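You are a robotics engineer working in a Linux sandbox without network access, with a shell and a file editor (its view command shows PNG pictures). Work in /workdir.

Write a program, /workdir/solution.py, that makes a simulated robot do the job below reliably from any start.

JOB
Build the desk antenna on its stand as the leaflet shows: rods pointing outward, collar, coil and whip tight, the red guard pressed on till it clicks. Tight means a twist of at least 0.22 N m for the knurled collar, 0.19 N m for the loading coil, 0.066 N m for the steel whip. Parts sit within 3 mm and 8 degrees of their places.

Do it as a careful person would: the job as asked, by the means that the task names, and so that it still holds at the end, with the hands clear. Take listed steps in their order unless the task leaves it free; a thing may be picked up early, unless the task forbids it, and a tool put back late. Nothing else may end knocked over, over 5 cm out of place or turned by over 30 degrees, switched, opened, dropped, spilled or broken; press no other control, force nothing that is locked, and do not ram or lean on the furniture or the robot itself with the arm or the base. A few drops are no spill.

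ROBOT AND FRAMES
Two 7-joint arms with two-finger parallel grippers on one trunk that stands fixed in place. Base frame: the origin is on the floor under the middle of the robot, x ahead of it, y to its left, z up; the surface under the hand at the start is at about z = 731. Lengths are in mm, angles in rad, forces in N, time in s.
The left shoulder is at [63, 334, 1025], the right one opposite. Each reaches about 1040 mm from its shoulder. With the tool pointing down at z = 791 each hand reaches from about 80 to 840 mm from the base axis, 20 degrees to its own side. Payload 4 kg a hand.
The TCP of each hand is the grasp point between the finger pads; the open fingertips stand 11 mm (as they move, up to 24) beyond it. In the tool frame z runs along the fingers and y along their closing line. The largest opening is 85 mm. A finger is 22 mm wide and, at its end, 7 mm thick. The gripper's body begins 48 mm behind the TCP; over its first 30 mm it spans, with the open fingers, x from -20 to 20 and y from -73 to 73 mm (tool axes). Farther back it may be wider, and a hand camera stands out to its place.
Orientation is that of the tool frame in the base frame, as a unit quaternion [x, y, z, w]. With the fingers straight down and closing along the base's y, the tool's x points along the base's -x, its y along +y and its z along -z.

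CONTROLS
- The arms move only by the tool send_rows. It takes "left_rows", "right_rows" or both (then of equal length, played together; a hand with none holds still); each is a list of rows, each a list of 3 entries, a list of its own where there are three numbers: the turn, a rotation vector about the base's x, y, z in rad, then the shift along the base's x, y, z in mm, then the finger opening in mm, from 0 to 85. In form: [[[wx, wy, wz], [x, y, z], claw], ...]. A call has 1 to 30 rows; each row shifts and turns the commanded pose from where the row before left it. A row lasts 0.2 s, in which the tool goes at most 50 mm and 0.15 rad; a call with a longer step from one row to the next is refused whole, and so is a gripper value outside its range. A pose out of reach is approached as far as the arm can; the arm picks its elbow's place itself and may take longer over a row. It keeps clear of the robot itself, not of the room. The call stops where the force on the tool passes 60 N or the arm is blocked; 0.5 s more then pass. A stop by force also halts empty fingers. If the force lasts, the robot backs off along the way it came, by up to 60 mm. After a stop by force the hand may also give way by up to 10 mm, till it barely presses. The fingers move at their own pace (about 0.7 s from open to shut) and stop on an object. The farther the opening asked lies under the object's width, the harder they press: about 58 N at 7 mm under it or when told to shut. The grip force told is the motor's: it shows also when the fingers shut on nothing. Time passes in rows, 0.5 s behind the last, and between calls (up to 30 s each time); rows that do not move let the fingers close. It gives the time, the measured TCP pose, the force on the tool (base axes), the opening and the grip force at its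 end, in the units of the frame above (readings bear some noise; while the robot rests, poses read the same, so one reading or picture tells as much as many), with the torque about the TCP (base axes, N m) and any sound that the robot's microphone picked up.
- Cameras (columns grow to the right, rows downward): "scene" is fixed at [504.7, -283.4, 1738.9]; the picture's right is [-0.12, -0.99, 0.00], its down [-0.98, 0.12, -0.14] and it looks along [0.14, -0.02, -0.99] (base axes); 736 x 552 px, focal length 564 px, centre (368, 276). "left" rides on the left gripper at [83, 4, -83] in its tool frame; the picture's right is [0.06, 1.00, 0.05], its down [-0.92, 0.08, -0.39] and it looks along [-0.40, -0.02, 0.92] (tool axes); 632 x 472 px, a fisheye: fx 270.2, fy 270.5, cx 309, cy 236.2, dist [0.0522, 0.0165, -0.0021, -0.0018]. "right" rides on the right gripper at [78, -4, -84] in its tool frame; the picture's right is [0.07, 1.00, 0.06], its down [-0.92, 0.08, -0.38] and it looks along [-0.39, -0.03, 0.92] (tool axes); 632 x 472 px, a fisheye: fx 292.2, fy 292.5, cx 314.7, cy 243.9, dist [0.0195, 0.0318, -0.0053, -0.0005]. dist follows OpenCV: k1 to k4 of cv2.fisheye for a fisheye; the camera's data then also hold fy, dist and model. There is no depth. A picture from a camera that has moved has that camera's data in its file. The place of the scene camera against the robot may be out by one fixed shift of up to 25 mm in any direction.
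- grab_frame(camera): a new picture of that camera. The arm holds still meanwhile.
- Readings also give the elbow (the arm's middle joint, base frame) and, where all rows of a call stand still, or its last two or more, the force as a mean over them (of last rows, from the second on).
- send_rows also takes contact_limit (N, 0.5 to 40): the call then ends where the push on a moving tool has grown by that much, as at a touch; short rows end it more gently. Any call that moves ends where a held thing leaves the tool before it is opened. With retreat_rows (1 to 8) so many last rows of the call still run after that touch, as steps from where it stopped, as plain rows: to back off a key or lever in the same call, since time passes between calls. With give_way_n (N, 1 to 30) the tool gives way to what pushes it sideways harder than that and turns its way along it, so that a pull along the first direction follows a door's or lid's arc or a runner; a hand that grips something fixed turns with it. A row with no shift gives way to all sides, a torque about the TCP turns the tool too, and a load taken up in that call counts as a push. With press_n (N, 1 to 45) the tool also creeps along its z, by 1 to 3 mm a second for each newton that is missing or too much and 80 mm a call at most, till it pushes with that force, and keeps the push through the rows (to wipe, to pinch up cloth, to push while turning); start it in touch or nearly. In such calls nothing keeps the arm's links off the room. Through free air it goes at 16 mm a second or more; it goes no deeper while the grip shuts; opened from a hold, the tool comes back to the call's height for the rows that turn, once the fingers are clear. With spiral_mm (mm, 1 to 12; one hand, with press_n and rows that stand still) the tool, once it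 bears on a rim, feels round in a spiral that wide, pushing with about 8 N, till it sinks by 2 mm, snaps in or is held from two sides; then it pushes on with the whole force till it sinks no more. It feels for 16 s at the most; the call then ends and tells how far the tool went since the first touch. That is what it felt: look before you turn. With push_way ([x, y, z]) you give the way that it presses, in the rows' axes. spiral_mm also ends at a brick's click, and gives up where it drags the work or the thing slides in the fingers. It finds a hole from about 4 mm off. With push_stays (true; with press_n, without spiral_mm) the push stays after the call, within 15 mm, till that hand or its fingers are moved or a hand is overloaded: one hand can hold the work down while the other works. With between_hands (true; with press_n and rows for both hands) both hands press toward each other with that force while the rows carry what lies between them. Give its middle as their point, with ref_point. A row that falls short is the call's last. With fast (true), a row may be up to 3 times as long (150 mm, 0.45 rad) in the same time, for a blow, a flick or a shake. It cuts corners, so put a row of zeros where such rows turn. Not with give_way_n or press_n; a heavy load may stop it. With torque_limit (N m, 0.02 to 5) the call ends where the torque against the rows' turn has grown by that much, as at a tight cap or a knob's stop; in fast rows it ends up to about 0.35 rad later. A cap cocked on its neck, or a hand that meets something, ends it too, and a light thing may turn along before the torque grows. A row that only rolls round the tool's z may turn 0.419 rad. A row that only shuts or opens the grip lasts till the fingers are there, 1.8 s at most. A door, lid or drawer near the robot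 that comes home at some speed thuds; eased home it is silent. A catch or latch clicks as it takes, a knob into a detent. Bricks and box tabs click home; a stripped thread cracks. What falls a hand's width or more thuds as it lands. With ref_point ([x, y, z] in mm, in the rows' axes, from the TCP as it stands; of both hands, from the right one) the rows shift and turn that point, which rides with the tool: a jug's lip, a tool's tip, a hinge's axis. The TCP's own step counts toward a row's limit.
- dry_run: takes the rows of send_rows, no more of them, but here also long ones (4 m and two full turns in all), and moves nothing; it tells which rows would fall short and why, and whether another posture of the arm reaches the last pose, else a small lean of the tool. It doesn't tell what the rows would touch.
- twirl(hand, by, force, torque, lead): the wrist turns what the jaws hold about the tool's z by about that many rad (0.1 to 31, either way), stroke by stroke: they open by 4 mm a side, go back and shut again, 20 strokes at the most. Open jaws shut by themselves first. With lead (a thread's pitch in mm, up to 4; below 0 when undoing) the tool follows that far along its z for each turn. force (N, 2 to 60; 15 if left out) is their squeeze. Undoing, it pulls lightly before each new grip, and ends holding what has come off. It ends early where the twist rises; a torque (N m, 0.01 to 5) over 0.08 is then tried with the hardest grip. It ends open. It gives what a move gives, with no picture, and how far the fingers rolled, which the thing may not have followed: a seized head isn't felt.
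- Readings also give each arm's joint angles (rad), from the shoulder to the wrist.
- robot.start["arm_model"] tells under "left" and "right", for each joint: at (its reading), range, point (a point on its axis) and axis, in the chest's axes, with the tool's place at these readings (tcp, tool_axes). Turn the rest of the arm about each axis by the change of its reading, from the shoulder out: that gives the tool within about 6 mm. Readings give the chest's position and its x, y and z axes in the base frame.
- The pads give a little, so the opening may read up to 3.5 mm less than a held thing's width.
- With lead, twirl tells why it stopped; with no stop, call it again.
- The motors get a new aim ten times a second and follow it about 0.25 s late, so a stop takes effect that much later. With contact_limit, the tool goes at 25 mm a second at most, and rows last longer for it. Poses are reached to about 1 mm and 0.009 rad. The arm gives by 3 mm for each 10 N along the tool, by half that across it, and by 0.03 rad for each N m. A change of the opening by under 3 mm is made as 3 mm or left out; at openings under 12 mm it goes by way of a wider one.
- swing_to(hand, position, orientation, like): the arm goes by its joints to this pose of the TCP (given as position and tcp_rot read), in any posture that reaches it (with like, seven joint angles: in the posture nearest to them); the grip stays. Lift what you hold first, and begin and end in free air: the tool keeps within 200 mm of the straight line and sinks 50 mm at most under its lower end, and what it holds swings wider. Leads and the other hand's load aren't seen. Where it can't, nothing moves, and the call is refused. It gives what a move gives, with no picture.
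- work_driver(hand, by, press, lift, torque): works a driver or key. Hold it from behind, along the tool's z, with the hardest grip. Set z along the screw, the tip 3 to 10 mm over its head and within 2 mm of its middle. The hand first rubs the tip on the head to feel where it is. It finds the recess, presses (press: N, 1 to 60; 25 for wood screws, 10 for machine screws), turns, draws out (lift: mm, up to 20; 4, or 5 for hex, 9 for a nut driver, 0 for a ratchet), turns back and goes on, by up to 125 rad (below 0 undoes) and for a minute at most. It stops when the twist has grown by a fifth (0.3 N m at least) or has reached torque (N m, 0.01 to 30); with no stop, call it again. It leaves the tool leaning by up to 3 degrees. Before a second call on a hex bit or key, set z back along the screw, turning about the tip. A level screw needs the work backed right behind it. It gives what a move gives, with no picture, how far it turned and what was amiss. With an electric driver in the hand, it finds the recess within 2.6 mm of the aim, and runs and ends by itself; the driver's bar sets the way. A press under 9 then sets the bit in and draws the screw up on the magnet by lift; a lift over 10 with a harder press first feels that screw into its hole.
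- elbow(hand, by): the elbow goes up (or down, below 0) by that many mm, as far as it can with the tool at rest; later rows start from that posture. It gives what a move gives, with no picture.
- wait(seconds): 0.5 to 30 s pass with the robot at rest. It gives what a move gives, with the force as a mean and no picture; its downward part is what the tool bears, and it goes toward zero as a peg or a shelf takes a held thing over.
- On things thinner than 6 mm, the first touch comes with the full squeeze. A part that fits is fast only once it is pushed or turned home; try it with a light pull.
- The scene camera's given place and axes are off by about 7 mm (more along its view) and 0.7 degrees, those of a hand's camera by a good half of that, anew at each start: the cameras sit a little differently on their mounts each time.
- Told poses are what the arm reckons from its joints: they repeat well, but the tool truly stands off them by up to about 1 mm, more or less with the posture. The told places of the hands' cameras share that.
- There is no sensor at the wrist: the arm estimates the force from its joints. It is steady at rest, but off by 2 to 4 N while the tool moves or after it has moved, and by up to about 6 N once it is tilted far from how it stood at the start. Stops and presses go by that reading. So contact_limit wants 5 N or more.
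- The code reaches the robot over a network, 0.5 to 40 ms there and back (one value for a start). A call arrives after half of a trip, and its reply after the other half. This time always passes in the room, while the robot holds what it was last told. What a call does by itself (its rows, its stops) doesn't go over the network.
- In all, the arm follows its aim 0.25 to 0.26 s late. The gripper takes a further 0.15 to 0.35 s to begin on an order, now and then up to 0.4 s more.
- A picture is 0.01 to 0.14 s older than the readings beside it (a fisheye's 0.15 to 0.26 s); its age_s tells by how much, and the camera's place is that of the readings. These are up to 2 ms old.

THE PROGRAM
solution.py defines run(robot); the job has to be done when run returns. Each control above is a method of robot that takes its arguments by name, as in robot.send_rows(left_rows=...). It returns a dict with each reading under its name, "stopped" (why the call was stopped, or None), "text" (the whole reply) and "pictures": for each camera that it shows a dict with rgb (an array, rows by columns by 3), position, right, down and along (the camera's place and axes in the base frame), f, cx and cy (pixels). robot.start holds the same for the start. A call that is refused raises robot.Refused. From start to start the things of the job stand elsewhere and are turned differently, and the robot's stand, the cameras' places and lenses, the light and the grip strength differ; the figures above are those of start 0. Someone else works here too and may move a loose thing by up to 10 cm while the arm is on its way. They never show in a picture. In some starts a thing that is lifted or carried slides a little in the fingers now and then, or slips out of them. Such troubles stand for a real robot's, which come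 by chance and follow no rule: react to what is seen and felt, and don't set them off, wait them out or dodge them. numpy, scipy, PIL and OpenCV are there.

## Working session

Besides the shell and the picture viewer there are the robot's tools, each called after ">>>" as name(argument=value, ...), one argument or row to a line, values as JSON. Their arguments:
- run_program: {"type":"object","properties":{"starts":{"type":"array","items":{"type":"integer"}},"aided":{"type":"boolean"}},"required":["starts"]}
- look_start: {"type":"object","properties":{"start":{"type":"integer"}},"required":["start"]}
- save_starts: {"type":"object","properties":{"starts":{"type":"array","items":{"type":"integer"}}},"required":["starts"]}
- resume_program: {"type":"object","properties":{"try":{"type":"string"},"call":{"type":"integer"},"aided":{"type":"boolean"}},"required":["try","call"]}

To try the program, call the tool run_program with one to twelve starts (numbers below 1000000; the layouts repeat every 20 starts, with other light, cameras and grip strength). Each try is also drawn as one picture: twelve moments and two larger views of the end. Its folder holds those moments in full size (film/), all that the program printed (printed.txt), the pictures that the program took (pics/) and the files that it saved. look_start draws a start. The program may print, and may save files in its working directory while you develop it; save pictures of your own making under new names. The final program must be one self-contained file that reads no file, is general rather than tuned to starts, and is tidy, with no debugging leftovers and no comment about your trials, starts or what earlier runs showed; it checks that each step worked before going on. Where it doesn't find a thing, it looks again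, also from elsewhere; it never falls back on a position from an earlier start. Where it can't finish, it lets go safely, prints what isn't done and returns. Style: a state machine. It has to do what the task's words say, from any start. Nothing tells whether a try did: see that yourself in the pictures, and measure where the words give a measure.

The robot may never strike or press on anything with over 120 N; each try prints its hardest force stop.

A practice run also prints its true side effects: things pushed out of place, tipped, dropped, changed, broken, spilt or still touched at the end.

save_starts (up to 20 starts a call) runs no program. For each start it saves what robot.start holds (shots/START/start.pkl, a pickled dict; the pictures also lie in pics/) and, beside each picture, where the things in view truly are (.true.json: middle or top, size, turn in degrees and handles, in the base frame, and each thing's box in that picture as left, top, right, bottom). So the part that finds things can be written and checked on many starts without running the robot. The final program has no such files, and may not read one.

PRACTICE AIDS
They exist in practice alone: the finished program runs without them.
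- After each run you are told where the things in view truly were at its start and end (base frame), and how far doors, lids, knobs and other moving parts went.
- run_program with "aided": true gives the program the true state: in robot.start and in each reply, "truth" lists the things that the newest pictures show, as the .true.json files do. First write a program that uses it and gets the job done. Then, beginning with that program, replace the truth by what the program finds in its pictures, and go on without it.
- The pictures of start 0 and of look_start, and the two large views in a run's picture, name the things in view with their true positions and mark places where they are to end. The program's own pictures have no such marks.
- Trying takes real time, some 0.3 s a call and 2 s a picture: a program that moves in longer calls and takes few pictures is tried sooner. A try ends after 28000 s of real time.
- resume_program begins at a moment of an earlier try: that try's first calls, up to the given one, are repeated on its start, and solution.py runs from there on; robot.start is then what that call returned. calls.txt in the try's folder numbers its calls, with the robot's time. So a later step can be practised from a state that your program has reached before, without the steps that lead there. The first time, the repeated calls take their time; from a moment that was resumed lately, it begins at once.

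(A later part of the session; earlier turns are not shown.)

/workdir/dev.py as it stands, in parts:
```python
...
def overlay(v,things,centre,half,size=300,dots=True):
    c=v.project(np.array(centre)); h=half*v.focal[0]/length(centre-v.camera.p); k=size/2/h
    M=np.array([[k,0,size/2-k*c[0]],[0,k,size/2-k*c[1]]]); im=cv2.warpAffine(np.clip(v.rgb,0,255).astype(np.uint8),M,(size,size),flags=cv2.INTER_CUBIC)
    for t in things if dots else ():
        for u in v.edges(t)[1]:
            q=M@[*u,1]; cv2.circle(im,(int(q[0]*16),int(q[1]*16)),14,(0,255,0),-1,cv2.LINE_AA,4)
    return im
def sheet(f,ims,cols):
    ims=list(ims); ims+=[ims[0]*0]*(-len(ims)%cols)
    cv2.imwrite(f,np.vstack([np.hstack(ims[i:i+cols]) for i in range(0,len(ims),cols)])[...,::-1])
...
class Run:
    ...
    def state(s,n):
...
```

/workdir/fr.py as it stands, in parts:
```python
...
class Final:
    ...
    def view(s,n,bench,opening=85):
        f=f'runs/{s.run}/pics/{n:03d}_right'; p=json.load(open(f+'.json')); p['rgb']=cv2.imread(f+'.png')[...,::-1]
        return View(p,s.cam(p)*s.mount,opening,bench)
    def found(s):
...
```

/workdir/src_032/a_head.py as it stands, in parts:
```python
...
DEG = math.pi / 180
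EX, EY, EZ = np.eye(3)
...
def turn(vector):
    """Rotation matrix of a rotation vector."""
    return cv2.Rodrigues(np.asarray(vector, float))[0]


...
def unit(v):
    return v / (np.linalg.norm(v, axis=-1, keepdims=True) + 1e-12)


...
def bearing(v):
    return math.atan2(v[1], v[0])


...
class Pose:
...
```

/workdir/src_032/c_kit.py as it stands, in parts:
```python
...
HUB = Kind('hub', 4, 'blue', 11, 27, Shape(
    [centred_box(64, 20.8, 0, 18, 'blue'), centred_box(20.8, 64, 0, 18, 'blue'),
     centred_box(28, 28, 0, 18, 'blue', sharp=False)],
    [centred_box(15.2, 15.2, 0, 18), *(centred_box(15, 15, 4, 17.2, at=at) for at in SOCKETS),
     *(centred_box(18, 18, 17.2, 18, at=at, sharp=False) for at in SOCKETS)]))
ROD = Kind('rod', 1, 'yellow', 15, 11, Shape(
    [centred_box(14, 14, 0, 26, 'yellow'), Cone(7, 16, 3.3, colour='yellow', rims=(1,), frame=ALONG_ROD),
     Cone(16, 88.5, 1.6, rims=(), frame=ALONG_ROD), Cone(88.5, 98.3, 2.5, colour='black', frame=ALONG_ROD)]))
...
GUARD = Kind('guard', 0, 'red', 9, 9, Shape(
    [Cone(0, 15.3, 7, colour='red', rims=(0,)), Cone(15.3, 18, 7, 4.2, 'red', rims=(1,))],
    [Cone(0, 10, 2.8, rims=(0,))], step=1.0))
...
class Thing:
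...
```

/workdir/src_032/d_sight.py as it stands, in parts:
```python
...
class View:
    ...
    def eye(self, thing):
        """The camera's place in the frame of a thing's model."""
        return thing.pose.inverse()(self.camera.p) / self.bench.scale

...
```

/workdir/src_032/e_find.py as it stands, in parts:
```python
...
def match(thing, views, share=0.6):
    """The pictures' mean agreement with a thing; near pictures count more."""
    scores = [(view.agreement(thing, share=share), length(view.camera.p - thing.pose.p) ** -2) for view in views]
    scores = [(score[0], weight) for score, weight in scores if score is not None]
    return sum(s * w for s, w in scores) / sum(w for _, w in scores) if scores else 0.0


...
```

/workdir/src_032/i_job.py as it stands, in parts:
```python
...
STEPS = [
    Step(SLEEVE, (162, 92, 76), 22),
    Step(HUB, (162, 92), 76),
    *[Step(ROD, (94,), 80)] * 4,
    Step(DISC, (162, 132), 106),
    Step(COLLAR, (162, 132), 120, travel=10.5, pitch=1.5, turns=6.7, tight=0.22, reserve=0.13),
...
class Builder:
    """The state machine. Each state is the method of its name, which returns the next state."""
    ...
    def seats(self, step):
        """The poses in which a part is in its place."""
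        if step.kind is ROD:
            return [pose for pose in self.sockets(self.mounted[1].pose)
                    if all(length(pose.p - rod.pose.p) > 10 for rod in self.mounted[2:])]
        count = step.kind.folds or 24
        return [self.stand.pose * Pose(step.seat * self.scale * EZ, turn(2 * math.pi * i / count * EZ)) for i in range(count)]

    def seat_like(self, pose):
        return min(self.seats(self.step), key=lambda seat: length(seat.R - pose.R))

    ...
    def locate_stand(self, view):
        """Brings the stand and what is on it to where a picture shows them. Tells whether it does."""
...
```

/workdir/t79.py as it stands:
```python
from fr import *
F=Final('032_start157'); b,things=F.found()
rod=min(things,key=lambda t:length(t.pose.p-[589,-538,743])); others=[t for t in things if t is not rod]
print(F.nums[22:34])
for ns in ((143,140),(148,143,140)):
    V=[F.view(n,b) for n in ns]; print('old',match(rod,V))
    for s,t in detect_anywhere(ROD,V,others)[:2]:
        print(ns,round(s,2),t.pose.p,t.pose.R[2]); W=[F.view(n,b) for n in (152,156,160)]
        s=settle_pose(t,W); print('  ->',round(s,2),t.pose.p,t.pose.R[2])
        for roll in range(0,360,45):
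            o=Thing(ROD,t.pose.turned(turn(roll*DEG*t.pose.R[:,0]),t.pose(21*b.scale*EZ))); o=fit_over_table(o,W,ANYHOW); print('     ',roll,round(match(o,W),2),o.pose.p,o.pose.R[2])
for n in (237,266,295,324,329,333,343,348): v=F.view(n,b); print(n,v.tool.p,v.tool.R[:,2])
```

```bash
cd /workdir && cat dev.py; cat devtail.py; cat runs/032_start157/printed.txt; ls runs/032_start157/pics | grep right.png | tr '\n' ' '; ls runs | tail -40 | tr '\n' ' '
```

```text
import os
os.environ['OMP_NUM_THREADS']=os.environ['OPENBLAS_NUM_THREADS']='1'
from prod import *
import pickle,glob,time,sys
np.set_printoptions(suppress=True,precision=2,linewidth=170)
NAMES={'antenna stand':STAND,'copper sleeve':SLEEVE,'cross hub':HUB,'radial rod':ROD,'clamp disc':DISC,'knurled collar':COLLAR,'insulator':INSULATOR,'loading coil':COIL,'steel whip':WHIP,'tip guard':GUARD}
def loadview(f,bench):
    p,l=pickle.load(open(f,'rb'))[:2]
    v=View(p,Pose(np.array(l['right_position']),Rotation.from_quat(l['right_tcp_rot']).as_matrix()),l['right_grip_width'],bench); v.name=f.split('/')[-1][:-4]; return v
def views_of(run,bench,pat='*'): return [loadview(f,bench) for f in sorted(glob.glob(f'runs/{run}/p*_{pat}.pkl'))]
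def truth_things(T):
    st=[t for t in T if t['name']=='antenna stand'][0]; Z=st['foot_top_z'][0]; s=st['size'][2]/162; out=[]
    for t in T:
        k=NAMES.get(t['name'])
        if not k: continue
        c=np.array(t['centre'],float); R=turn(EZ*t['yaw']*DEG)
        if t['tilt']>45: R=R@turn(EY*90*DEG); p=c-R[:,2]*k.shape.high[2]*s/2; p[2]=Z+k.shape.high[0]*s
        else:
            p=np.array([c[0],c[1],Z+(6*s if k is WHIP else 0)])
            if k is ROD: p-=45*s*R[:,0]
        out.append(Thing(k,Pose(p,R)))
    return out,Z,s
def overlay(v,things,centre,half,size=300,dots=True):
    c=v.project(np.array(centre)); h=half*v.focal[0]/length(centre-v.camera.p); k=size/2/h
    M=np.array([[k,0,size/2-k*c[0]],[0,k,size/2-k*c[1]]]); im=cv2.warpAffine(np.clip(v.rgb,0,255).astype(np.uint8),M,(size,size),flags=cv2.INTER_CUBIC)
    for t in things if dots else ():
        for u in v.edges(t)[1]:
            q=M@[*u,1]; cv2.circle(im,(int(q[0]*16),int(q[1]*16)),14,(0,255,0),-1,cv2.LINE_AA,4)
    return im
def sheet(f,ims,cols):
    ims=list(ims); ims+=[ims[0]*0]*(-len(ims)%cols)
    cv2.imwrite(f,np.vstack([np.hstack(ims[i:i+cols]) for i in range(0,len(ims),cols)])[...,::-1])
KINDS={k.name:k for k in (*NAMES.values(),HOLDER)}
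def cal(n):
    (p,R,z,s),th=pickle.load(open(f'v/cal{n}.pkl','rb')); b=Bench(Pose(p,R),z,s)
    return b,[Thing(KINDS[k],Pose(p,R)) for k,p,R in th],views_of(f'011_start{n}',b)
def rectify(v,frame,ra,rb,ppm,gain=1,grid=10):
    u=np.arange(ra[0],ra[1],1/ppm);w=np.arange(rb[1],rb[0],-1/ppm)
    X=frame(np.stack([*np.meshgrid(u,w),np.zeros((len(w),len(u)))],-1))
    im=np.clip(gain*sample(v.rgb,v.project(X)),0,255).astype(np.uint8)
    if grid:
        for g in range(int(np.ceil(ra[0]/grid))*grid,int(ra[1]),grid): im[::5,int(round((g-ra[0])*ppm))]=(0,255,255) if g else (255,0,0)
        for g in range(int(np.floor(rb[1]/grid))*grid,int(rb[0]),-grid): im[int(round((rb[1]-g)*ppm)),::5]=(0,255,255) if g else (255,0,0)
    return im
class Run:
    def __init__(s,name):
        s.dir='runs/'+name; s.calls=[]; f=open(s.dir+'/replies.pkl','rb')
        while True:
            try: s.calls.append(pickle.load(f))
            except Exception: break
        import re; m=re.search(r"^RESUME='.*/(\d+)_",open(s.dir+'/solution.py').read(),re.M); s.off=int(m.group(1)) if m else 0
        s.calls=[None]*s.off+s.calls
        g=[i for i,c in enumerate(s.calls) if c and c[0]=='grab_frame']; fs=sorted(glob.glob(s.dir+'/pics/*_right.png'),key=lambda f:int(f.split('/')[-1].split('_')[0]))
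        s.pics=dict(zip(g,fs[len(fs)-len(g):]))
    def state(s,n):
        fs=sorted(glob.glob(s.dir+'/snap/*.pkl'),key=lambda f:(int(f.split('/')[-1].split('_')[0]),os.path.getmtime(f))); f=[f for f in fs if int(f.split('/')[-1].split('_')[0])<=n][-1]
        class U(pickle.Unpickler):
            def persistent_load(u,i): return globals()[i]
        d,things,asked=U(open(f,'rb')).load()
        class R: start=[c for c in s.calls[:n+1] if c and 'right_position' in c[2]][-1][2]
        R.dry_run=lambda *a,**k:{}
        B=Builder(R()); vars(B.bench).update(vars(d.pop('bench'))); vars(B).update(d); B.room.things=things; B.arm.asked=asked
        z=np.load(s.dir+'/snap/room.npz'); B.room.clutter,B.room.bare=z['c'],z['b']; return B
    def view(s,n,bench):
        p=dict(s.calls[n][2]['pictures']['right']); p['rgb']=cv2.imread(s.pics[n])[...,::-1]
        l=[c for c in s.calls[:n+1] if c and 'right_position' in c[2]][-1][2]
        return View(p,Pose(np.array(l['right_position']),Rotation.from_quat(l['right_tcp_rot']).as_matrix()),l['right_grip_width'],bench)
    def truth(s,n):
        T=list(s.calls[n][2].get('truth') or [])
        for c in s.calls[:n][::-1]:
            if c and any(t['name']=='antenna stand' for t in T): break
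            if c: T+=[t for t in c[2].get('truth') or [] if t['name']=='antenna stand']
        return T
def whole(v,things=(),k=1.0):
    im=np.clip(v.rgb,0,255).astype(np.uint8); im=cv2.resize(im,None,fx=k,fy=k,interpolation=cv2.INTER_AREA)
    for t in things:
        for u in v.edges(t)[1]: cv2.circle(im,(int(u[0]*16*k),int(u[1]*16*k)),8,(0,255,0),-1,cv2.LINE_AA,4)
    return im


# ======== development only
import sys,time,pickle,traceback,os
np.set_printoptions(suppress=True,precision=1,linewidth=200)
_run=run
TN={'stand':'antenna stand','sleeve':'copper sleeve','hub':'cross hub','rod':'radial rod','disc':'clamp disc','collar':'knurled collar','insulator':'insulator','coil':'loading coil','whip':'steel whip','guard':'tip guard'}
class Spy:
    def __init__(s,r):
        s.r=r; s.start=r.start; s.Refused=r.Refused; s.n=0; s.truth=r.start.get('truth') or []; s.f=open('replies.pkl','wb'); s.keep('start',{},r.start)
        s.dropped=set(); s.rng=np.random.default_rng(int(time.time()*1e6)%2**32); s.state=None
    def keep(s,name,k,a):
        a=dict(a); a['pictures']={c:{x:y for x,y in p.items() if x!='rgb'} for c,p in (a.get('pictures') or {}).items()}; pickle.dump((name,k,a),s.f); s.f.flush()
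    B=rel=None
    def watch(s,a):
        B=s.B
        if not(B and B.hold): s.rel=None; return ''
        T=[x for x in s.truth if x['name']==TN[B.part.kind.name]]
        if not T: return ''
        tool=Pose(np.array(a['right_position']),Rotation.from_quat(a['right_tcp_rot']).as_matrix()); c=(tool*B.hold.inverse())(B.part.kind.shape.middle*B.scale)
        x=min(T,key=lambda x:length(x['centre']-c)); rel=tool.inverse()(x['centre']); out=f"| z{x['foot_top_z'][0]:.0f} y{x['yaw']:.0f} t{x['tilt']}"
        if s.rel is None or B.arm.asked>0: s.rel=rel
        elif length(rel-s.rel)>2: out+=f"\n! SLID {B.part.kind.name} call {s.n} {tool.R@(rel-s.rel)} t{x['tilt']}"; s.rel=rel
        return out
    def __getattr__(s,name):
        def call(**k):
            B=s.B
            if DROPS and name=='send_rows' and B and B.hold and s.state=='carry' and len(k.get('right_rows',()))>=10 and len(B.mounted) not in s.dropped:
                s.dropped.add(len(B.mounted))
                if s.rng.random()<DROPS.get(B.part.kind.name,0):
                    rows=k['right_rows']; i=int(s.rng.integers(0,len(rows)-6))
                    call(right_rows=rows[:i]+[[r[0],r[1],min(85,B.plan.width+10)] for r in rows[i:i+5]]); a=dict(call(right_rows=[[[0,0,0],[0,0,0],0]]))
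                    print('! INJECTED DROP',B.part.kind.name,'call',s.n,'height',round(B.held_pose().p[2]-B.bench.table+sum(r[1][2] for r in rows[:i+1]))); a['stopped']='the held thing left the tool'; return a
            s.n+=1
            try: a=getattr(s.r,name)(**k)
            except s.Refused as e: print('  #',s.n,name,'REFUSED',e); s.keep(name,k,{'refused':str(e)}); raise
            s.keep(name,k,a)
            if name=='grab_frame': s.truth=a.get('truth') or []; print('  #',s.n,'pic')
            elif name=='dry_run':
                if any('would fall short' in x for x in a): print('  #',s.n,'SHORT',a['text'][29:200])
            else:
                s.truth=a.get('truth') or []
                o={x:y for x,y in k.items() if not x.endswith('rows') and x!='push_way'}
                ex={x[:30]:y for x,y in a.items() if not x.startswith(('left_','right_','chest','stopped','stops')) and 'joints allow' not in x and x not in('text','pictures','truth','clock')}
                if 'left_rows' in k: print('  #',s.n,'LEFT',len(k['left_rows']),o,a['left_position'],a['left_ft_force'],a['left_joint angles'],'RF',a['right_ft_force'],a['stopped'],ex); return a
                print('  #',s.n,a['clock'],len(k.get('right_rows',())),*[f'{x[:7]}={y}' for x,y in o.items()],np.array(a['right_position']),'F',np.array(a['right_ft_force']),'T',a['right_wrist_torque'][2],'w',a['right_grip_width'],int(a['right_grip_force']),'q',np.array(a['right_joint angles'])[[2,4,5,6]],(a['stopped'] or '').replace('(right hand)','').split(';')[0][:110],ex or '',s.watch(a))
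            return a
        return call
def verr(B,t):
    c=t.pose(t.kind.shape.middle*B.scale); T=[x for x in B.arm.robot.truth if x['name']==TN.get(t.kind.name)]
    if not T: return ''
    x=min(T,key=lambda x:length(x['centre']-c)); return f"{t.kind.name[:4]}{c-x['centre']} y{x['yaw']:.0f} t{x['tilt']}"
def wrapm(name,after=None):
    f=getattr(Builder,name)
    def g(B,*a,**k):
        B.arm.robot.B=B
        state=name.upper() in State.__members__
        if state:
            B.arm.robot.state=name
            print('>',name,B.step.kind.name,'call',B.arm.robot.n,'cpu',round(time.process_time()),'wall',round(time.time()-T0))
            if B.stand is not None and B.room.things[1:]: snap(B,name)
        r=f(B,*a,**k)
        if after: print('=',name,after(B,r))
        return r
    setattr(Builder,name,g)
class P_(pickle.Pickler):
    def persistent_id(s,o):
        if isinstance(o,Kind): return [k for k,v in globals().items() if v is o][0]
        if isinstance(o,type) and globals().get(o.__name__) is o and o.__module__==__name__: return o.__name__
class U_(pickle.Unpickler):
    def persistent_load(s,i): return globals()[i]
def snap(B,name):
    os.makedirs('snap',exist_ok=True)
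    if getattr(B,'_cl',None)!=id(B.room.clutter): B._cl=id(B.room.clutter); np.savez_compressed('snap/room.npz',c=B.room.clutter,b=B.room.bare)
    d={k:v for k,v in vars(B).items() if k not in('arm','helper','room','views','_cl') and not isinstance(v,View)}
    P_(open(f'snap/{B.arm.robot.n}_{name}.pkl','wb')).dump((d,B.room.things,B.arm.asked))
def unsnap(B,f):
    d,things,asked=U_(open(f,'rb')).load(); vars(B.bench).update(vars(d.pop('bench'))); vars(B).update(d); B.room.things=things; B.arm.asked=asked
    z=np.load(os.path.dirname(f)+'/room.npz'); B.room.clutter,B.room.bare=z['c'],z['b']
def held(B): return verr(B,Thing(B.part.kind,B.held_pose())) if B.hold else ''
AFTER={'survey':lambda B,r:(round(B.bench.table,1),round(B.scale,3),verr(B,B.stand)),
 'calibrate':lambda B,r:(B.bench.mount.p,round(B.bench.table,1),round(B.scale,3),verr(B,B.stand)),
 'find':lambda B,r:f"{B.bench.mount.p} {B.bench.table:.1f} {B.scale:.3f} yaw {bearing(B.stand.pose.R[:,0])/DEG:.1f} "+' '.join(f'{t.kind.name[:4]}{t.pose.p[:2].astype(int)}{match(t,nearest_views(B.views,t.pose.p,4)):.2f}' for t in B.room.things),
 'choose':lambda B,r:B.part and B.plan and f"{B.part.kind.name} {B.part.pose.p} mount={B.mounting} cost {B.plan.cost:.1f} lean {length(lean_of(B.part.pose*B.plan.hold))/DEG:.0f}>{length(lean_of(B.plan.targets[0]*B.plan.hold))/DEG:.0f} open+{B.plan.opening-B.plan.width:.0f}",
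 'update_hold':lambda B,r:f"{B.hold.p-B.plan.hold.p} {held(B)}",
 'steady':lambda B,r:f"{len(B.helper.way_back)} {B.helper.arm.tool.p} z{10*B.helper.arm.tool.R[:,2]} x{10*B.helper.arm.tool.R[:,0]} F{B.helper.arm.force} q{B.helper.arm.reading('joint angles')}",
 'locate_stand':lambda B,r:f"{r} {B.stand.pose.p} {verr(B,B.stand)} "+(f"hub {B.mounted[1].pose.p} {bearing(B.mounted[1].pose.R[:,0])/DEG:.1f} {verr(B,B.mounted[1])}" if B.step.kind is ROD else ''),
 'lower':lambda B,r:f'above {r:.1f} {B.held_pose().p}',
 'screw':lambda B,r:f'{B.gauge.twist(1)[0]:.2f} turns {B.turns:.2f} above {B.above:.1f} {held(B)} {verr(B,B.stand)}',
 'tighten':lambda B,r:B.gauge.loaded and f'{r.name} n {len(B.gauge.loaded)} twist {B.gauge.twist(len(B.gauge.loaded))[0]:.2f} last3 {B.gauge.twist(3)[0]:.2f} sd {np.std(B.gauge.idle):.3f} grip {B.arm.strength:.0f} {held(B)} {verr(B,B.stand)}',
 'stroke':lambda B,r:np.array(r)/DEG,
 'examine':lambda B,r:r,
 'search':lambda B,r:B.part and f'{B.part.pose.p} up {B.part.pose.R[2]*10} {verr(B,B.part)}',
 'release':lambda B,r:' '.join(verr(B,t) for t in [B.stand]+[t for t in B.mounted[:-1] if t.kind in(COLLAR,COIL)]+B.mounted[-1:])}
for _n in {s.name.lower() for s in State}-{'done'}|set(AFTER):
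    if hasattr(Builder,_n): wrapm(_n,AFTER.get(_n))
_match=match
def match(t,views,*a):
    r=_match(t,views,*a); who=sys._getframe(1).f_code.co_name
    if who in('pick','in_place','tell_ends','calibrate','look_alike') or t.kind is HOLDER: print('   match',who,t.kind.name,round(float(r),2))
    return r
_sp=settle_pose
def settle_pose(t,views):
    r=_sp(t,views); print('= settle_pose',t.kind.name,round(float(r),2),t.pose.p,t.pose.R[2]*10); return r
_uf=Arm.unflip
def unflip(a):
    print('! UNFLIP',a.side,a.robot.n,a.reading('joint angles')); _uf(a); print('! ->',a.reading('joint angles'))
Arm.unflip=unflip
RESUME=None
DROPS={}
def run(robot):
    global T0
    T0=time.time(); out=sys.stdout; sys.stdout=open('log.txt','w',buffering=1)
    spy=Spy(robot)
    if RESUME and robot.start['clock']>0:
        n,name=os.path.basename(RESUME)[:-4].split('_',1); spy.n=int(n)
        def survey(B): unsnap(B,RESUME); return State[name.upper()]
        Builder.survey=survey
    try: _run(spy)
    except Exception: traceback.print_exc(file=sys.stdout)
    finally: sys.stdout=out
    print(open('log.txt').read().splitlines()[-1][:150])
sleeve: in place
hub: in place
rod, pick: the rod is no longer where it was
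rod: in place
rod: in place
rod: in place
rod, pick: the fingers shut to 0 mm instead of 14
rod, pick: the fingers shut to 0 mm instead of 14
rod, pick: the fingers shut to 0 mm instead of 14
rod: in place
rod: in place
rod: in place
rod: in place
disc: in place
collar: twisted with 0.36 +- 0.03 N m
collar: in place
insulator: in place
coil: twisted with 0.41 +- 0.06 N m
coil: in place
whip: twisted with 0.31 +- 0.07 N m
whip: in place
guard: in place
The antenna is built.
000_right.png 010_right.png 013_right.png 017_right.png 020_right.png 023_right.png 027_right.png 030_right.png 036_right.png 039_right.png 043_right.png 046_right.png 050_right.png 053_right.png 057_right.png 062_right.png 066_right.png 071_right.png 075_right.png 082_right.png 098_right.png 104_right.png 108_right.png 115_right.png 128_right.png 133_right.png 140_right.png 143_right.png 148_right.png 152_right.png 156_right.png 160_right.png 164_right.png 169_right.png 177_right.png 182_right.png 185_right.png 189_right.png 201_right.png 205_right.png 212_right.png 216_right.png 228_right.png 232_right.png 237_right.png 247_right.png 250_right.png 254_right.png 258_right.png 261_right.png 266_right.png 276_right.png 279_right.png 283_right.png 287_right.png 290_right.png 295_right.png 305_right.png 308_right.png 312_right.png 316_right.png 319_right.png 324_right.png 329_right.png 333_right.png 343_right.png 348_right.png 352_right.png 360_right.png 368_right.png 372_right.png 382_right.png 386_right.png 391_right.png 401_right.png 404_right.png 405_right.png 406_right.png 411_right.png 412_right.png 416_right.png 420_right.png 424_right.png 435_right.png 438_right.png 442_right.png 445_right.png 449_right.png 458_right.png 461_right.png 466_right.png 478_right.png 485_right.png 492_right.png 500_right.png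 508_right.png 520_right.png 534_right.png 538_right.png 540_right.png 542_right.png 544_right.png 547_right.png 549_right.png 559_right.png 564_right.png 566_right.png 568_right.png 570_right.png 572_right.png 574_right.png 576_right.png 585_right.png 589_right.png 591_right.png 593_right.png 595_right.png 597_right.png 600_right.png 617_right.png 621_right.png 624_right.png 628_right.png 638_right.png 642_right.png 645_right.png 649_right.png 655_right.png 666_right.png 671_right.png 678_right.png 682_right.png 686_right.png 702_right.png 708_right.png 720_right.png 725_right.png 727_right.png 729_right.png 732_right.png 749_right.png 753_right.png 760_right.png 762_right.png 766_right.png 773_right.png 776_right.png 783_right.png 788_right.png 794_right.png 804_right.png 811_right.png 817_right.png 823_right.png 829_right.png 836_right.png 842_right.png 848_right.png 855_right.png 863_right.png 869_right.png 876_right.png 886_right.png 893_right.png 909_right.png 917_right.png 919_right.png 921_right.png 940_right.png 945_right.png 954_right.png 958_right.png 966_right.png 029_start112 029_start113 029_start114 029_start115 029_start116 029_start117 030_start103 030_start107 030_start115 030_start118 030_start119 030_start120 030_start122 030_start124 030_start125 030_start126 030_start128 030_start131 031_start119 031_start121 031_start123 031_start127 031_start129 031_start130 031_start132 031_start133 031_start134 031_start136 032_start140 032_start142 032_start144 032_start145 032_start146 032_start148 032_start151 032_start153 032_start155 032_start157 032_start158 032_start159 
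```

```bash
cd /workdir && time python3 t79.py; cat src/h_plan.py | head -80
```

```text
[115, 128, 133, 140, 143, 148, 152, 156, 160, 164, 169, 177]
old 0.19809091060442574
(143, 140) 0.25 [ 569.84 -542.31  764.62] [-0.1   0.99 -0.11]
  -> 0.33 [ 590.01 -538.81  743.59] [-0.16 -0.03  0.99]
      0 0.5 [ 590.43 -539.68  743.52] [-0.21 -0.04  0.98]
      45 0.33 [ 583.06 -541.93  745.8 ] [-0.21  0.33  0.92]
      90 0.28 [ 569.56 -541.98  766.45] [-0.19  0.96 -0.19]
      135 0.27 [ 572.03 -538.69  776.36] [-0.22  0.78 -0.58]
      180 0.29 [ 587.27 -532.57  782.4 ] [-0.19  0.   -0.98]
      225 0.26 [ 606.47 -529.39  769.06] [-0.2  -0.93 -0.3 ]
      270 0.26 [ 606.48 -529.43  769.07] [-0.2  -0.93 -0.3 ]
      315 0.24 [ 601.9  -535.11  750.78] [-0.23 -0.63  0.74]
old 0.20359161900236272
(148, 143, 140) 0.33 [ 588.81 -532.25  785.24] [-0.2  -0.09 -0.97]
  -> 0.29 [ 587.23 -532.43  782.5 ] [-0.19  0.   -0.98]
      0 0.29 [ 587.22 -532.46  782.49] [-0.19  0.   -0.98]
      45 0.26 [ 606.49 -529.39  769.05] [-0.2  -0.93 -0.3 ]
      90 0.26 [ 606.49 -529.41  769.07] [-0.2  -0.93 -0.3 ]
      135 0.24 [ 601.93 -535.14  750.79] [-0.23 -0.63  0.74]
      180 0.5 [ 590.44 -539.68  743.52] [-0.21 -0.04  0.98]
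      225 0.32 [ 582.12 -542.24  746.53] [-0.22  0.38  0.9 ]
      270 0.28 [ 569.56 -541.99  766.3 ] [-0.19  0.96 -0.19]
      315 0.27 [ 572.02 -538.74  776.34] [-0.22  0.79 -0.58]
(148, 143, 140) 0.18 [ 589.79 -540.04  745.5 ] [0.   0.21 0.98]
  -> 0.51 [ 590.4  -539.53  743.51] [-0.2  -0.04  0.98]
      0 0.5 [ 590.44 -539.69  743.53] [-0.21 -0.04  0.98]
      45 0.33 [ 583.23 -541.88  745.67] [-0.21  0.32  0.92]
      90 0.28 [ 569.58 -541.99  766.31] [-0.19  0.96 -0.19]
      135 0.27 [ 572.05 -538.72  776.36] [-0.22  0.79 -0.58]
      180 0.29 [ 587.21 -532.4   782.47] [-0.19  0.   -0.98]
      225 0.26 [ 606.48 -529.42  769.05] [-0.2  -0.93 -0.3 ]
      270 0.26 [ 606.49 -529.42  769.07] [-0.2  -0.93 -0.3 ]
      315 0.24 [ 601.93 -535.13  750.77] [-0.23 -0.63  0.74]
237 [ 583.37 -518.5   833.12] [ 0.17 -0.55 -0.81]
266 [ 582.79 -517.51  835.31] [ 0.14 -0.57 -0.81]
295 [ 582.57 -519.09  834.86] [ 0.13 -0.57 -0.81]
324 [ 588.34 -535.92  832.42] [-0.02 -0.04 -1.  ]
329 [ 588.55 -534.13  787.26] [-0.02 -0.03 -1.  ]
333 [ 481.61 -447.4   800.39] [-0.15 -0.08 -0.99]
343 [ 464.33 -459.59  817.94] [ 0.61  0.35 -0.71]
348 [ 463.27 -459.33  772.76] [ 0.61  0.36 -0.7 ]

# ---------------------------------------------------------------- choosing a hold

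@dataclass(frozen=True, eq=False)
class Grip:
    """A place on a part that the pads can take, at the nominal size."""
    centre: tuple
    width: float
    floor: float = 0.0      # the pads stay above this height on the part while it is mounted
    leans: tuple = ()       # least and most angle in degrees of the fingers to its axis for mounting
    axes: tuple = ()        # the lines on which the fingers can close; any, if the part is round


GRIPS = {
    SLEEVE: [Grip((0, 0, 41), 31, 20, (30, 45)), Grip((0, 0, 11), 31), Grip((6, 0, 26), 52, axes=(EZ,))],
    HUB: [Grip((0, 0, 11), 64, 1.5, (25, 45), (EX, EY)), Grip((4, 0, 5), 64, axes=(EY,))],
    ROD: [Grip((4.5, 0, 22), 14, 15.7, (0, 35), (EY,)), Grip((0, 0, 15), 14, axes=(EY,)), Grip((4, 0, 4), 14, axes=(EY,)),
          Grip((4, 4, 13), 26, axes=(EZ,)), Grip((4, -4, 13), 26, axes=(EZ,)),
          Grip((35, 0, 21), 3.2, axes=(EY, EZ)), Grip((70, 0, 21), 3.2, axes=(EY, EZ))],
    DISC: [Grip((0, 0, 6), 54, 1, (0, 30)), Grip((0, 0, 3), 54)],
    COLLAR: [Grip((0, 0, 9), 29.5, 2, (0, 0)), Grip((0, 0, 10.5), 29.5), Grip((0, 0, 6.5), 29.5),
             Grip((5, 0, 7), 14, axes=(EZ,))],
    INSULATOR: [Grip((0, 0, 12), 24, 2.5, (0, 35)), Grip((0, 0, 14), 24), Grip((6, 0, 9), 18, axes=(EZ,))],
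    COIL: [Grip((0, 0, 24), 25.7, 6, (0, 20)), Grip((0, 0, 35), 25.7), Grip((0, 0, 8), 25.7), Grip((0, 0, 25.5), 51, axes=(EZ,))],
    WHIP: [Grip((0, 0, 25), 16, 8, (30, 35)), Grip((0, 0, 8), 16), Grip((0, 0, 50), 4.6), Grip((0, 0, 80), 4.6)],
    GUARD: [Grip((0, 0, 9), 14, -20, (0, 90)), Grip((0, 0, 4), 14), Grip((0, 0, 9), 18, axes=(EZ,))],
}
HOVER = 45.0                # how high the hand waits over a part, and how high it lifts it
STEEPEST = 66 * DEG         # the most that the hand leans at the table


@dataclass(frozen=True, eq=False)
class Plan:
    cost: float
    hold: Pose              # the tool in the part's frame
    width: float
    opening: float
    targets: list           # poses of the part that will do
    tipped: Pose            # where the closing pads bring the part, in its own frame
    away: np.ndarray        # the way by which the hand comes and goes


def hold_axes(thing, grip):
    """The tool's axes, in a thing's frame, with which it can come at a grip from above."""
    up = thing.pose.R[2]
    if grip.axes:
        lines = [side * axis for axis in grip.axes for side in (-1, 1)]
    elif abs(up[2]) > 0.97:
        lines = [level(angle * DEG) for angle in range(0, 360, 15)]
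    else:
        lines = [level(bearing(up) + (side + off) * DEG) for side in (-90, 90) for off in (0, -15, 15)]
    for closing in lines:
        first = -EZ if abs(closing[2]) < 0.9 else -EX
        for pitch in np.arange(0, 360, 5) * DEG:
            fingers = first * math.cos(pitch) + np.cross(closing, first) * math.sin(pitch)
            if -fingers @ up > math.cos(STEEPEST):
                yield np.column_stack([np.cross(closing, fingers), closing, fingers])


def deepest_hold(centre, width, R, floors):
    """The hold that covers a grip's centre best with the pads above some planes, and by how much it does."""
    aside = np.arange(-7.0, 8.0)
    depth = np.full(len(aside), 11.0)
    for normal, height in floors:
        x, y, z = normal @ R
        room = centre @ normal + aside * x - 11 * abs(x) - (width / 2 + 12) * abs(y) - height
        depth = np.minimum(depth, room / max(-z, 1e-3))
    cover = np.minimum(depth, 11 - abs(aside))
    best = (cover - 0.2 * abs(aside)).argmax()
    return Pose(centre + R @ [aside[best], 0, depth[best] - fingertip(width)], R), cover[best]


def centred(hold, planned):
    """A hold as it is once the closing pads have pushed the part to their middle and squared it."""
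    centre = planned(fingertip(20) * EZ)
    hold = hold.turned(turn_onto(hold.R[:, 1], planned.R[:, 1]), centre)
    return hold.shifted(planned.R[:, 1] * ((centre - hold.p) @ planned.R[:, 1]))


def column_costs(tools, rise, openings, obstacles, slanting=False):
real	0m14.780s
user	0m14.558s
sys	0m0.151s
```

```bash
cd /workdir && cat > t83.py <<'E'
from fr import *
F=Final('032_start157'); b,things=F.found(); print(b.table,b.scale,things[0].pose.p)
ims=[]
for n in (386,391,401,404,405,406,411,412,416,424,435,438):
    v=F.view(n,b,30); im=overlay(v,[],things[0].pose.p+95*EZ,60,340); cv2.putText(im,str(n),(3,14),0,0.5,(255,255,0),1); ims.append(im)
sheet('v/o.png',ims,4)
E
python3 t83.py; sed -n 395,425p runs/032_start157/calls.txt | cut -c1-150
```

```text
742.75750025304 0.9717407998540093 [ 667.67 -348.13  742.76]
395 655.4 s grab_frame
396 658.2 s send_rows
397 658.3 s dry_run
398 661.8 s send_rows
399 661.9 s grab_frame
400 664.5 s send_rows
401 665.8 s send_rows
402 665.8 s grab_frame
403 667.2 s send_rows
404 667.3 s dry_run
405 671.4 s send_rows
406 671.5 s grab_frame
407 672.3 s send_rows
408 675.6 s send_rows
409 677.2 s send_rows
410 678.5 s send_rows
411 678.7 s dry_run
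412 685.3 s send_rows
413 686.2 s send_rows
414 686.3 s grab_frame
415 688.6 s send_rows
416 690.5 s send_rows
417 690.5 s grab_frame
418 691.9 s send_rows
419 692.0 s dry_run
420 698.6 s send_rows
421 699.9 s send_rows
422 700.0 s grab_frame
423 700.9 s send_rows
424 701.6 s send_rows
425 702.4 s send_rows
```

View /workdir/v/o.png

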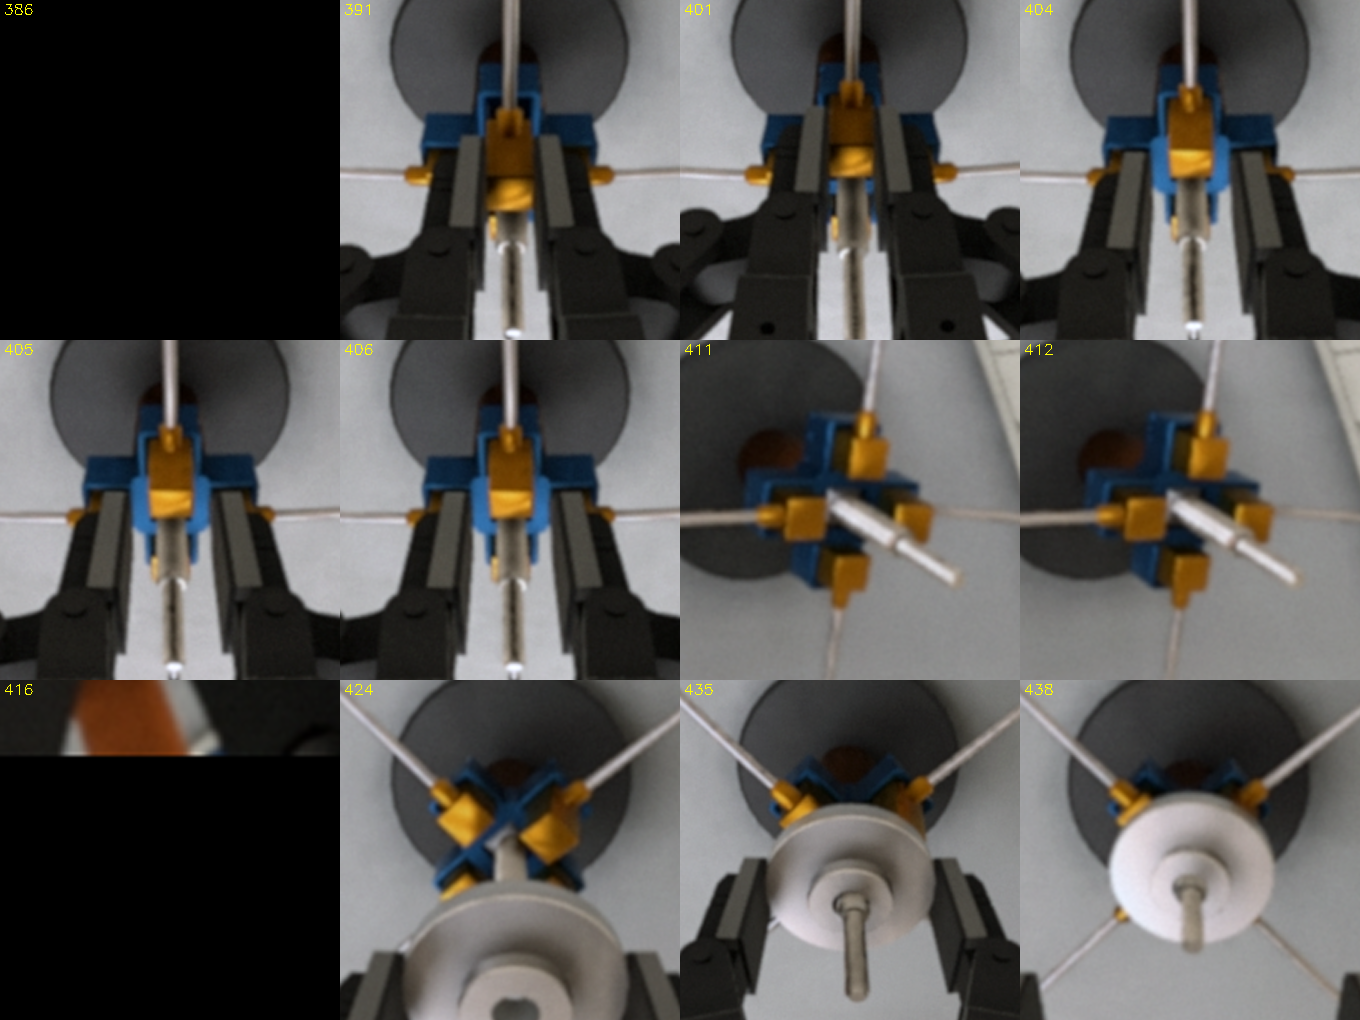

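```bash
cd /workdir && cat > t83.py <<'E'
from fr import *
F=Final('032_start157'); b,things=F.found(); print(b.table,b.scale,things[0].pose.p)
class R: start=F.start
B=Builder(R()); vars(B.bench).update(vars(b)); b=B.bench; B.stand=things[0]
for s in STEPS[:6]: B.mounted.append(Thing(s.kind,B.seats(s)[0]))
rods=B.mounted[2:]
ims=[]
for n,op in ((404,22),(411,85),(424,52)):
    v=F.view(n,b,op); B.part=None; B.mounted=B.mounted[:2]+rods; print(n,B.locate_stand(v),B.stand.pose.p)
    for r in rods:
        e=v.eye(r)-21*EZ
        def best(heights,flip=False):
            F_=Pose(26*b.scale*EZ,turn(math.pi*EX)) if flip else Pose(np.zeros(3))
            o=[(match(Thing(ROD,r.pose*Pose(h*EZ,turn(DEG*np.array([0,d,y])))*F_),[v],0.3),h,d,y) for h in heights for d in (0,2,4) for y in range(-5,6)]
            return max(o)
        print('  az %4.0f el %3.0f'%(bearing(e)/DEG,np.arcsin(unit(e)[2])/DEG),'seat %.2f %d %d %d'%best(range(-1,3)),'| high %.2f %d %d %d'%best(range(4,16,2)),'| flip %.2f %d %d %d'%best(range(4,16,1),True))
    ims.append(overlay(v,rods,B.stand.pose.p+100*EZ,60,460))
sheet('v/o.png',ims,3)
E
python3 t83.py
```

```text
742.75750025304 0.9717407998540093 [ 667.67 -348.13  742.76]
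404 True [ 667.58 -348.26  742.76]
  az -100 el  48 seat 0.17 2 2 2 | high 0.30 6 4 1 | flip 0.40 13 0 2
  az  180 el  44 seat 0.11 0 2 0 | high 0.08 4 2 0 | flip 0.13 4 4 0
  az  100 el  48 seat 0.17 0 0 0 | high 0.20 6 4 -1 | flip 0.62 14 0 -1
  az   -0 el  54 seat 0.40 2 0 0 | high 0.44 10 0 0 | flip 0.48 15 0 0
411 True [ 667.25 -348.01  742.76]
  az   71 el  57 seat 0.30 -1 0 0 | high 0.17 4 0 2 | flip 0.28 14 4 -3
  az  -33 el  59 seat 0.43 0 0 0 | high 0.30 4 4 0 | flip 0.21 15 0 0
  az -125 el  53 seat 0.19 -1 0 1 | high 0.09 12 4 -5 | flip 0.11 14 0 1
  az  156 el  51 seat 0.10 2 0 -1 | high 0.12 4 0 -1 | flip 0.12 4 2 -5
424 True [ 667.09 -347.88  742.76]
  az  -57 el  69 seat 0.40 1 0 0 | high 0.32 4 0 -1 | flip 0.22 15 4 2
  az -144 el  62 seat 0.07 -1 0 2 | high 0.03 6 4 5 | flip 0.05 10 4 5
  az  144 el  61 seat 0.01 -1 0 2 | high 0.00 14 4 5 | flip 0.01 4 4 -5
  az   58 el  69 seat 0.28 -1 0 -3 | high 0.23 8 0 -1 | flip 0.36 11 0 -4
```

View /workdir/v/o.png

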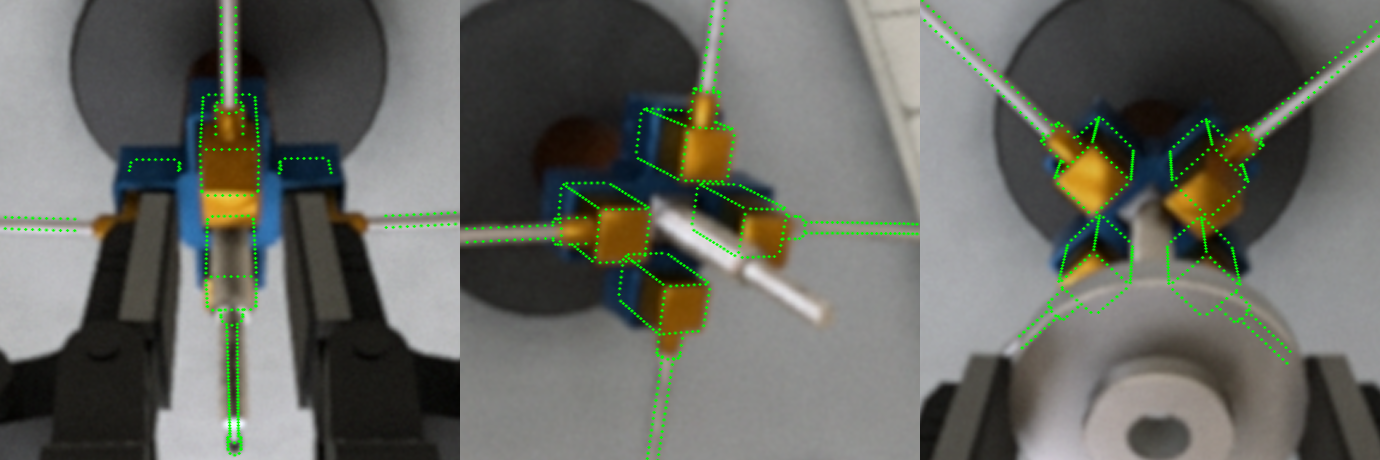

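```bash
cd /workdir && cat > t84.py <<'E'
from dev import *
for run in sys.argv[1:]:
    run=run.split('/')[-1]; r=Run(run); out=[]
    for f in sorted(glob.glob(r.dir+'/snap/*_check.pkl'),key=lambda f:int(f.split('/')[-1].split('_')[0])):
        n=int(f.split('/')[-1].split('_')[0]); B=r.state(n)
        if not B.part or n+1 not in r.pics: continue
        v=r.view(n+1,B.bench); B.locate_stand(v); p=B.part; seat=B.seat_like(p.pose)
        yaws, droops = (np.arange(-5, 6), (0, 2, 4)) if p.kind is ROD else (np.arange(-4, 5, 2) * (p.kind is HUB), (0,))
        def best(heights,flip=False):
            F_=Pose(p.kind.shape.high[2]*B.scale*EZ,turn(math.pi*EX)) if flip else Pose(np.zeros(3))
            return max((match(Thing(p.kind,seat*Pose(h*EZ,turn(DEG*np.array([0,d,y])))*F_),[v],0.3),h) for h in heights for d in droops for y in set(yaws))
        e=v.eye(Thing(p.kind,seat))
        s,h=best(range(-1,3+3*(p.kind is GUARD))); hi=best(range(4,16,2))[0]; fl=best((10,12,14) if p.kind is ROD else (0,2),True)[0]
        print(run,n,p.kind.name,'az %.0f el %.0f'%(bearing(e)/DEG,np.arcsin(unit(e)[2])/DEG),'%.2f %d  %.2f %.2f'%(s,h,s/(hi+1e-3),s/(fl+1e-3)),flush=True)
E
(python3 t84.py runs/031* > o1.txt 2>&1 &) ; time python3 t84.py runs/030* > o2.txt 2>&1; sleep 5; cat o1.txt o2.txt | python3 -c "
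import sys,numpy as np,collections
D=collections.defaultdict(list)
for l in sys.stdin:
    w=l.split()
    if len(w)==11: D[w[2]+(' inplane' if w[2]=='rod' and abs(float(w[4]))<10 else ' behind' if w[2]=='rod' and abs(float(w[4]))>170 else '')].append(list(map(float,w[7:])))
    else: print(l[:100])
np.set_printoptions(precision=2,suppress=True,linewidth=200)
for k,a in D.items():
    a=np.array(a); print(k,len(a),*[np.percentile(a[:,i],[0,5,25,50,100]) for i in range(4)])
"
```

```text
sleeve 22 [0.21 0.33 0.39 0.43 0.52] [-1. -1. -1.  0.  2.] [0.99 1.   1.01 1.03 1.48] [0.88 0.9  0.94 0.99 1.12]
hub 22 [0.34 0.35 0.38 0.41 0.46] [-1. -1. -1.  0.  2.] [1.01 1.05 1.18 1.71 2.6 ] [0.9  0.91 0.98 1.03 1.23]
rod behind 47 [0.03 0.05 0.08 0.15 0.33] [-1. -1. -1. -1.  2.] [0.88 1.   1.12 1.28 1.97] [0.55 0.77 0.9  1.03 1.36]
rod inplane 52 [0.14 0.27 0.35 0.4  0.53] [-1. -1.  0.  1.  2.] [0.79 0.96 1.03 1.1  1.68] [0.84 1.03 1.13 1.19 1.4 ]
rod 62 [0.   0.   0.22 0.34 0.54] [-1. -1. -1.  0.  2.] [0.   0.   1.13 1.46 2.49] [0.   0.   1.12 1.44 2.46]
disc 22 [0.3  0.31 0.35 0.43 0.58] [-1. -1. -1.  0.  2.] [1.12 1.14 1.31 1.53 3.26] [1.15 1.2  1.35 1.45 2.78]
collar 21 [0.33 0.34 0.38 0.4  0.54] [-1.  0.  0.  1.  2.] [1.24 1.3  1.38 1.54 2.04] [1.39 1.44 1.6  1.68 1.97]
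insulator 21 [0.29 0.33 0.37 0.44 0.67] [-1. -1. -1.  0.  2.] [0.98 1.03 1.43 1.9  4.46] [1.03 1.04 1.07 1.09 1.26]
coil 21 [0.31 0.32 0.46 0.51 0.55] [-1. -1.  0.  0.  1.] [1.25 1.25 1.43 1.53 1.94] [1.62 1.67 1.7  1.92 2.74]
whip 20 [0.22 0.26 0.36 0.45 0.6 ] [-1. -1.  0.  1.  2.] [0.88 0.97 1.01 1.04 1.2 ] [  3.89   4.53   6.66 124.59 585.22]
guard 36 [0.   0.3  0.51 0.58 0.73] [-1.   0.5  2.   2.   5. ] [0.   0.97 1.03 1.19 3.17] [0.   0.63 1.01 1.27 2.49]
real	1m58.383s
user	1m51.132s
sys	0m5.613s
```

```bash
cd /workdir && diff -r src src_032 && cat > t85.py <<'E'
import glob,re,collections,numpy as np
D=collections.defaultdict(list)
for f in sorted(glob.glob('runs/02[4-9]*/log.txt')+glob.glob('runs/03[01]*/log.txt')):
    kind=None; seq=[]
    for l in open(f):
        if l.startswith('> '):
            if kind and seq: D[kind].append((seq,l.split()[1],f.split('/')[1]))
            kind=l.split()[2] if l.startswith('> insert') else None; seq=[]
        elif kind and l.startswith('= lower'): seq.append(float(l.split()[3]))
for k,L in D.items():
    a=np.array([s[-1] for s,n,_ in L if n!='recover']); print(k,len(L),np.percentile(a,[0,5,50,95,100]))
    for s,n,r in L:
        if n=='recover' or s[-1]<-3 or (k in('rod','disc','hub','sleeve','insulator') and s[-1]>2) or (k=='guard' and s[-1]>4.4): print('     ',r,s,n)
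E
python3 t85.py
```

```text
sleeve 61 [-1.1 -0.2  0.2  0.6  1.6]
hub 61 [-0.7 -0.1  0.6  0.9  6.7]
      026_start14 [3.2, 3.2] release
      031_start136 [13.7, 13.8, 6.8, 6.7] release
rod 247 [-1.8 -0.1  0.5  2.4  4.9]
      026_start14 [3.8, 3.6] release
      027_start14 [14.3, 14.3, 14.0, 14.2, 14.1] recover
      027_start14 [15.5, 15.5, 15.6, 15.6, 15.2] recover
      027_start14 [14.0, 14.0, 14.1, 13.7, 14.2] recover
      027_start14 [14.4, 14.3, 13.7, 14.0, 13.9] recover
      027_start14 [14.5, 14.4, 13.4, 12.9, 13.0] recover
      027_start14 [14.5, 14.5, 13.3, 13.3, 13.7] recover
      027_start14 [14.3, 14.3, 13.8, 13.7, 14.0] recover
      027_start14 [14.2, 14.2, 14.5, 14.2, 14.0] recover
      027_start14 [13.9, 14.0, 14.2, 14.2, 13.9] recover
      027_start15 [2.6, 2.5] release
      027_start4 [3.1, 2.4] release
      028_start102 [2.7, 2.7] release
      028_start104 [2.9, 2.5] release
      029_start112 [3.2, 3.1] release
      029_start115 [5.0, 4.9] release
      029_start115 [4.3, 4.3] release
      030_start103 [4.2, 3.9] release
      030_start103 [2.4, 2.4] release
      030_start107 [2.9, 3.0] release
      031_start127 [3.6, 3.6] release
      031_start127 [4.0, 4.0] release
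disc 57 [-0.6   0.38  0.8   1.44  1.9 ]
collar 57 [ 0.8   8.38 10.   11.42 11.9 ]
insulator 53 [-1.5  0.   0.7  1.2  5.6]
      029_start103 [5.6, 5.6] release
coil 54 [3.4   3.8   4.85  6.235 7.1  ]
whip 53 [1.3  2.26 3.4  4.38 5.3 ]
guard 49 [-7.3   0.16  2.2   3.68  4.6 ]
      029_start112 [4.7, 4.6] release
      030_start115 [12.7, 12.6, -7.3] release
```

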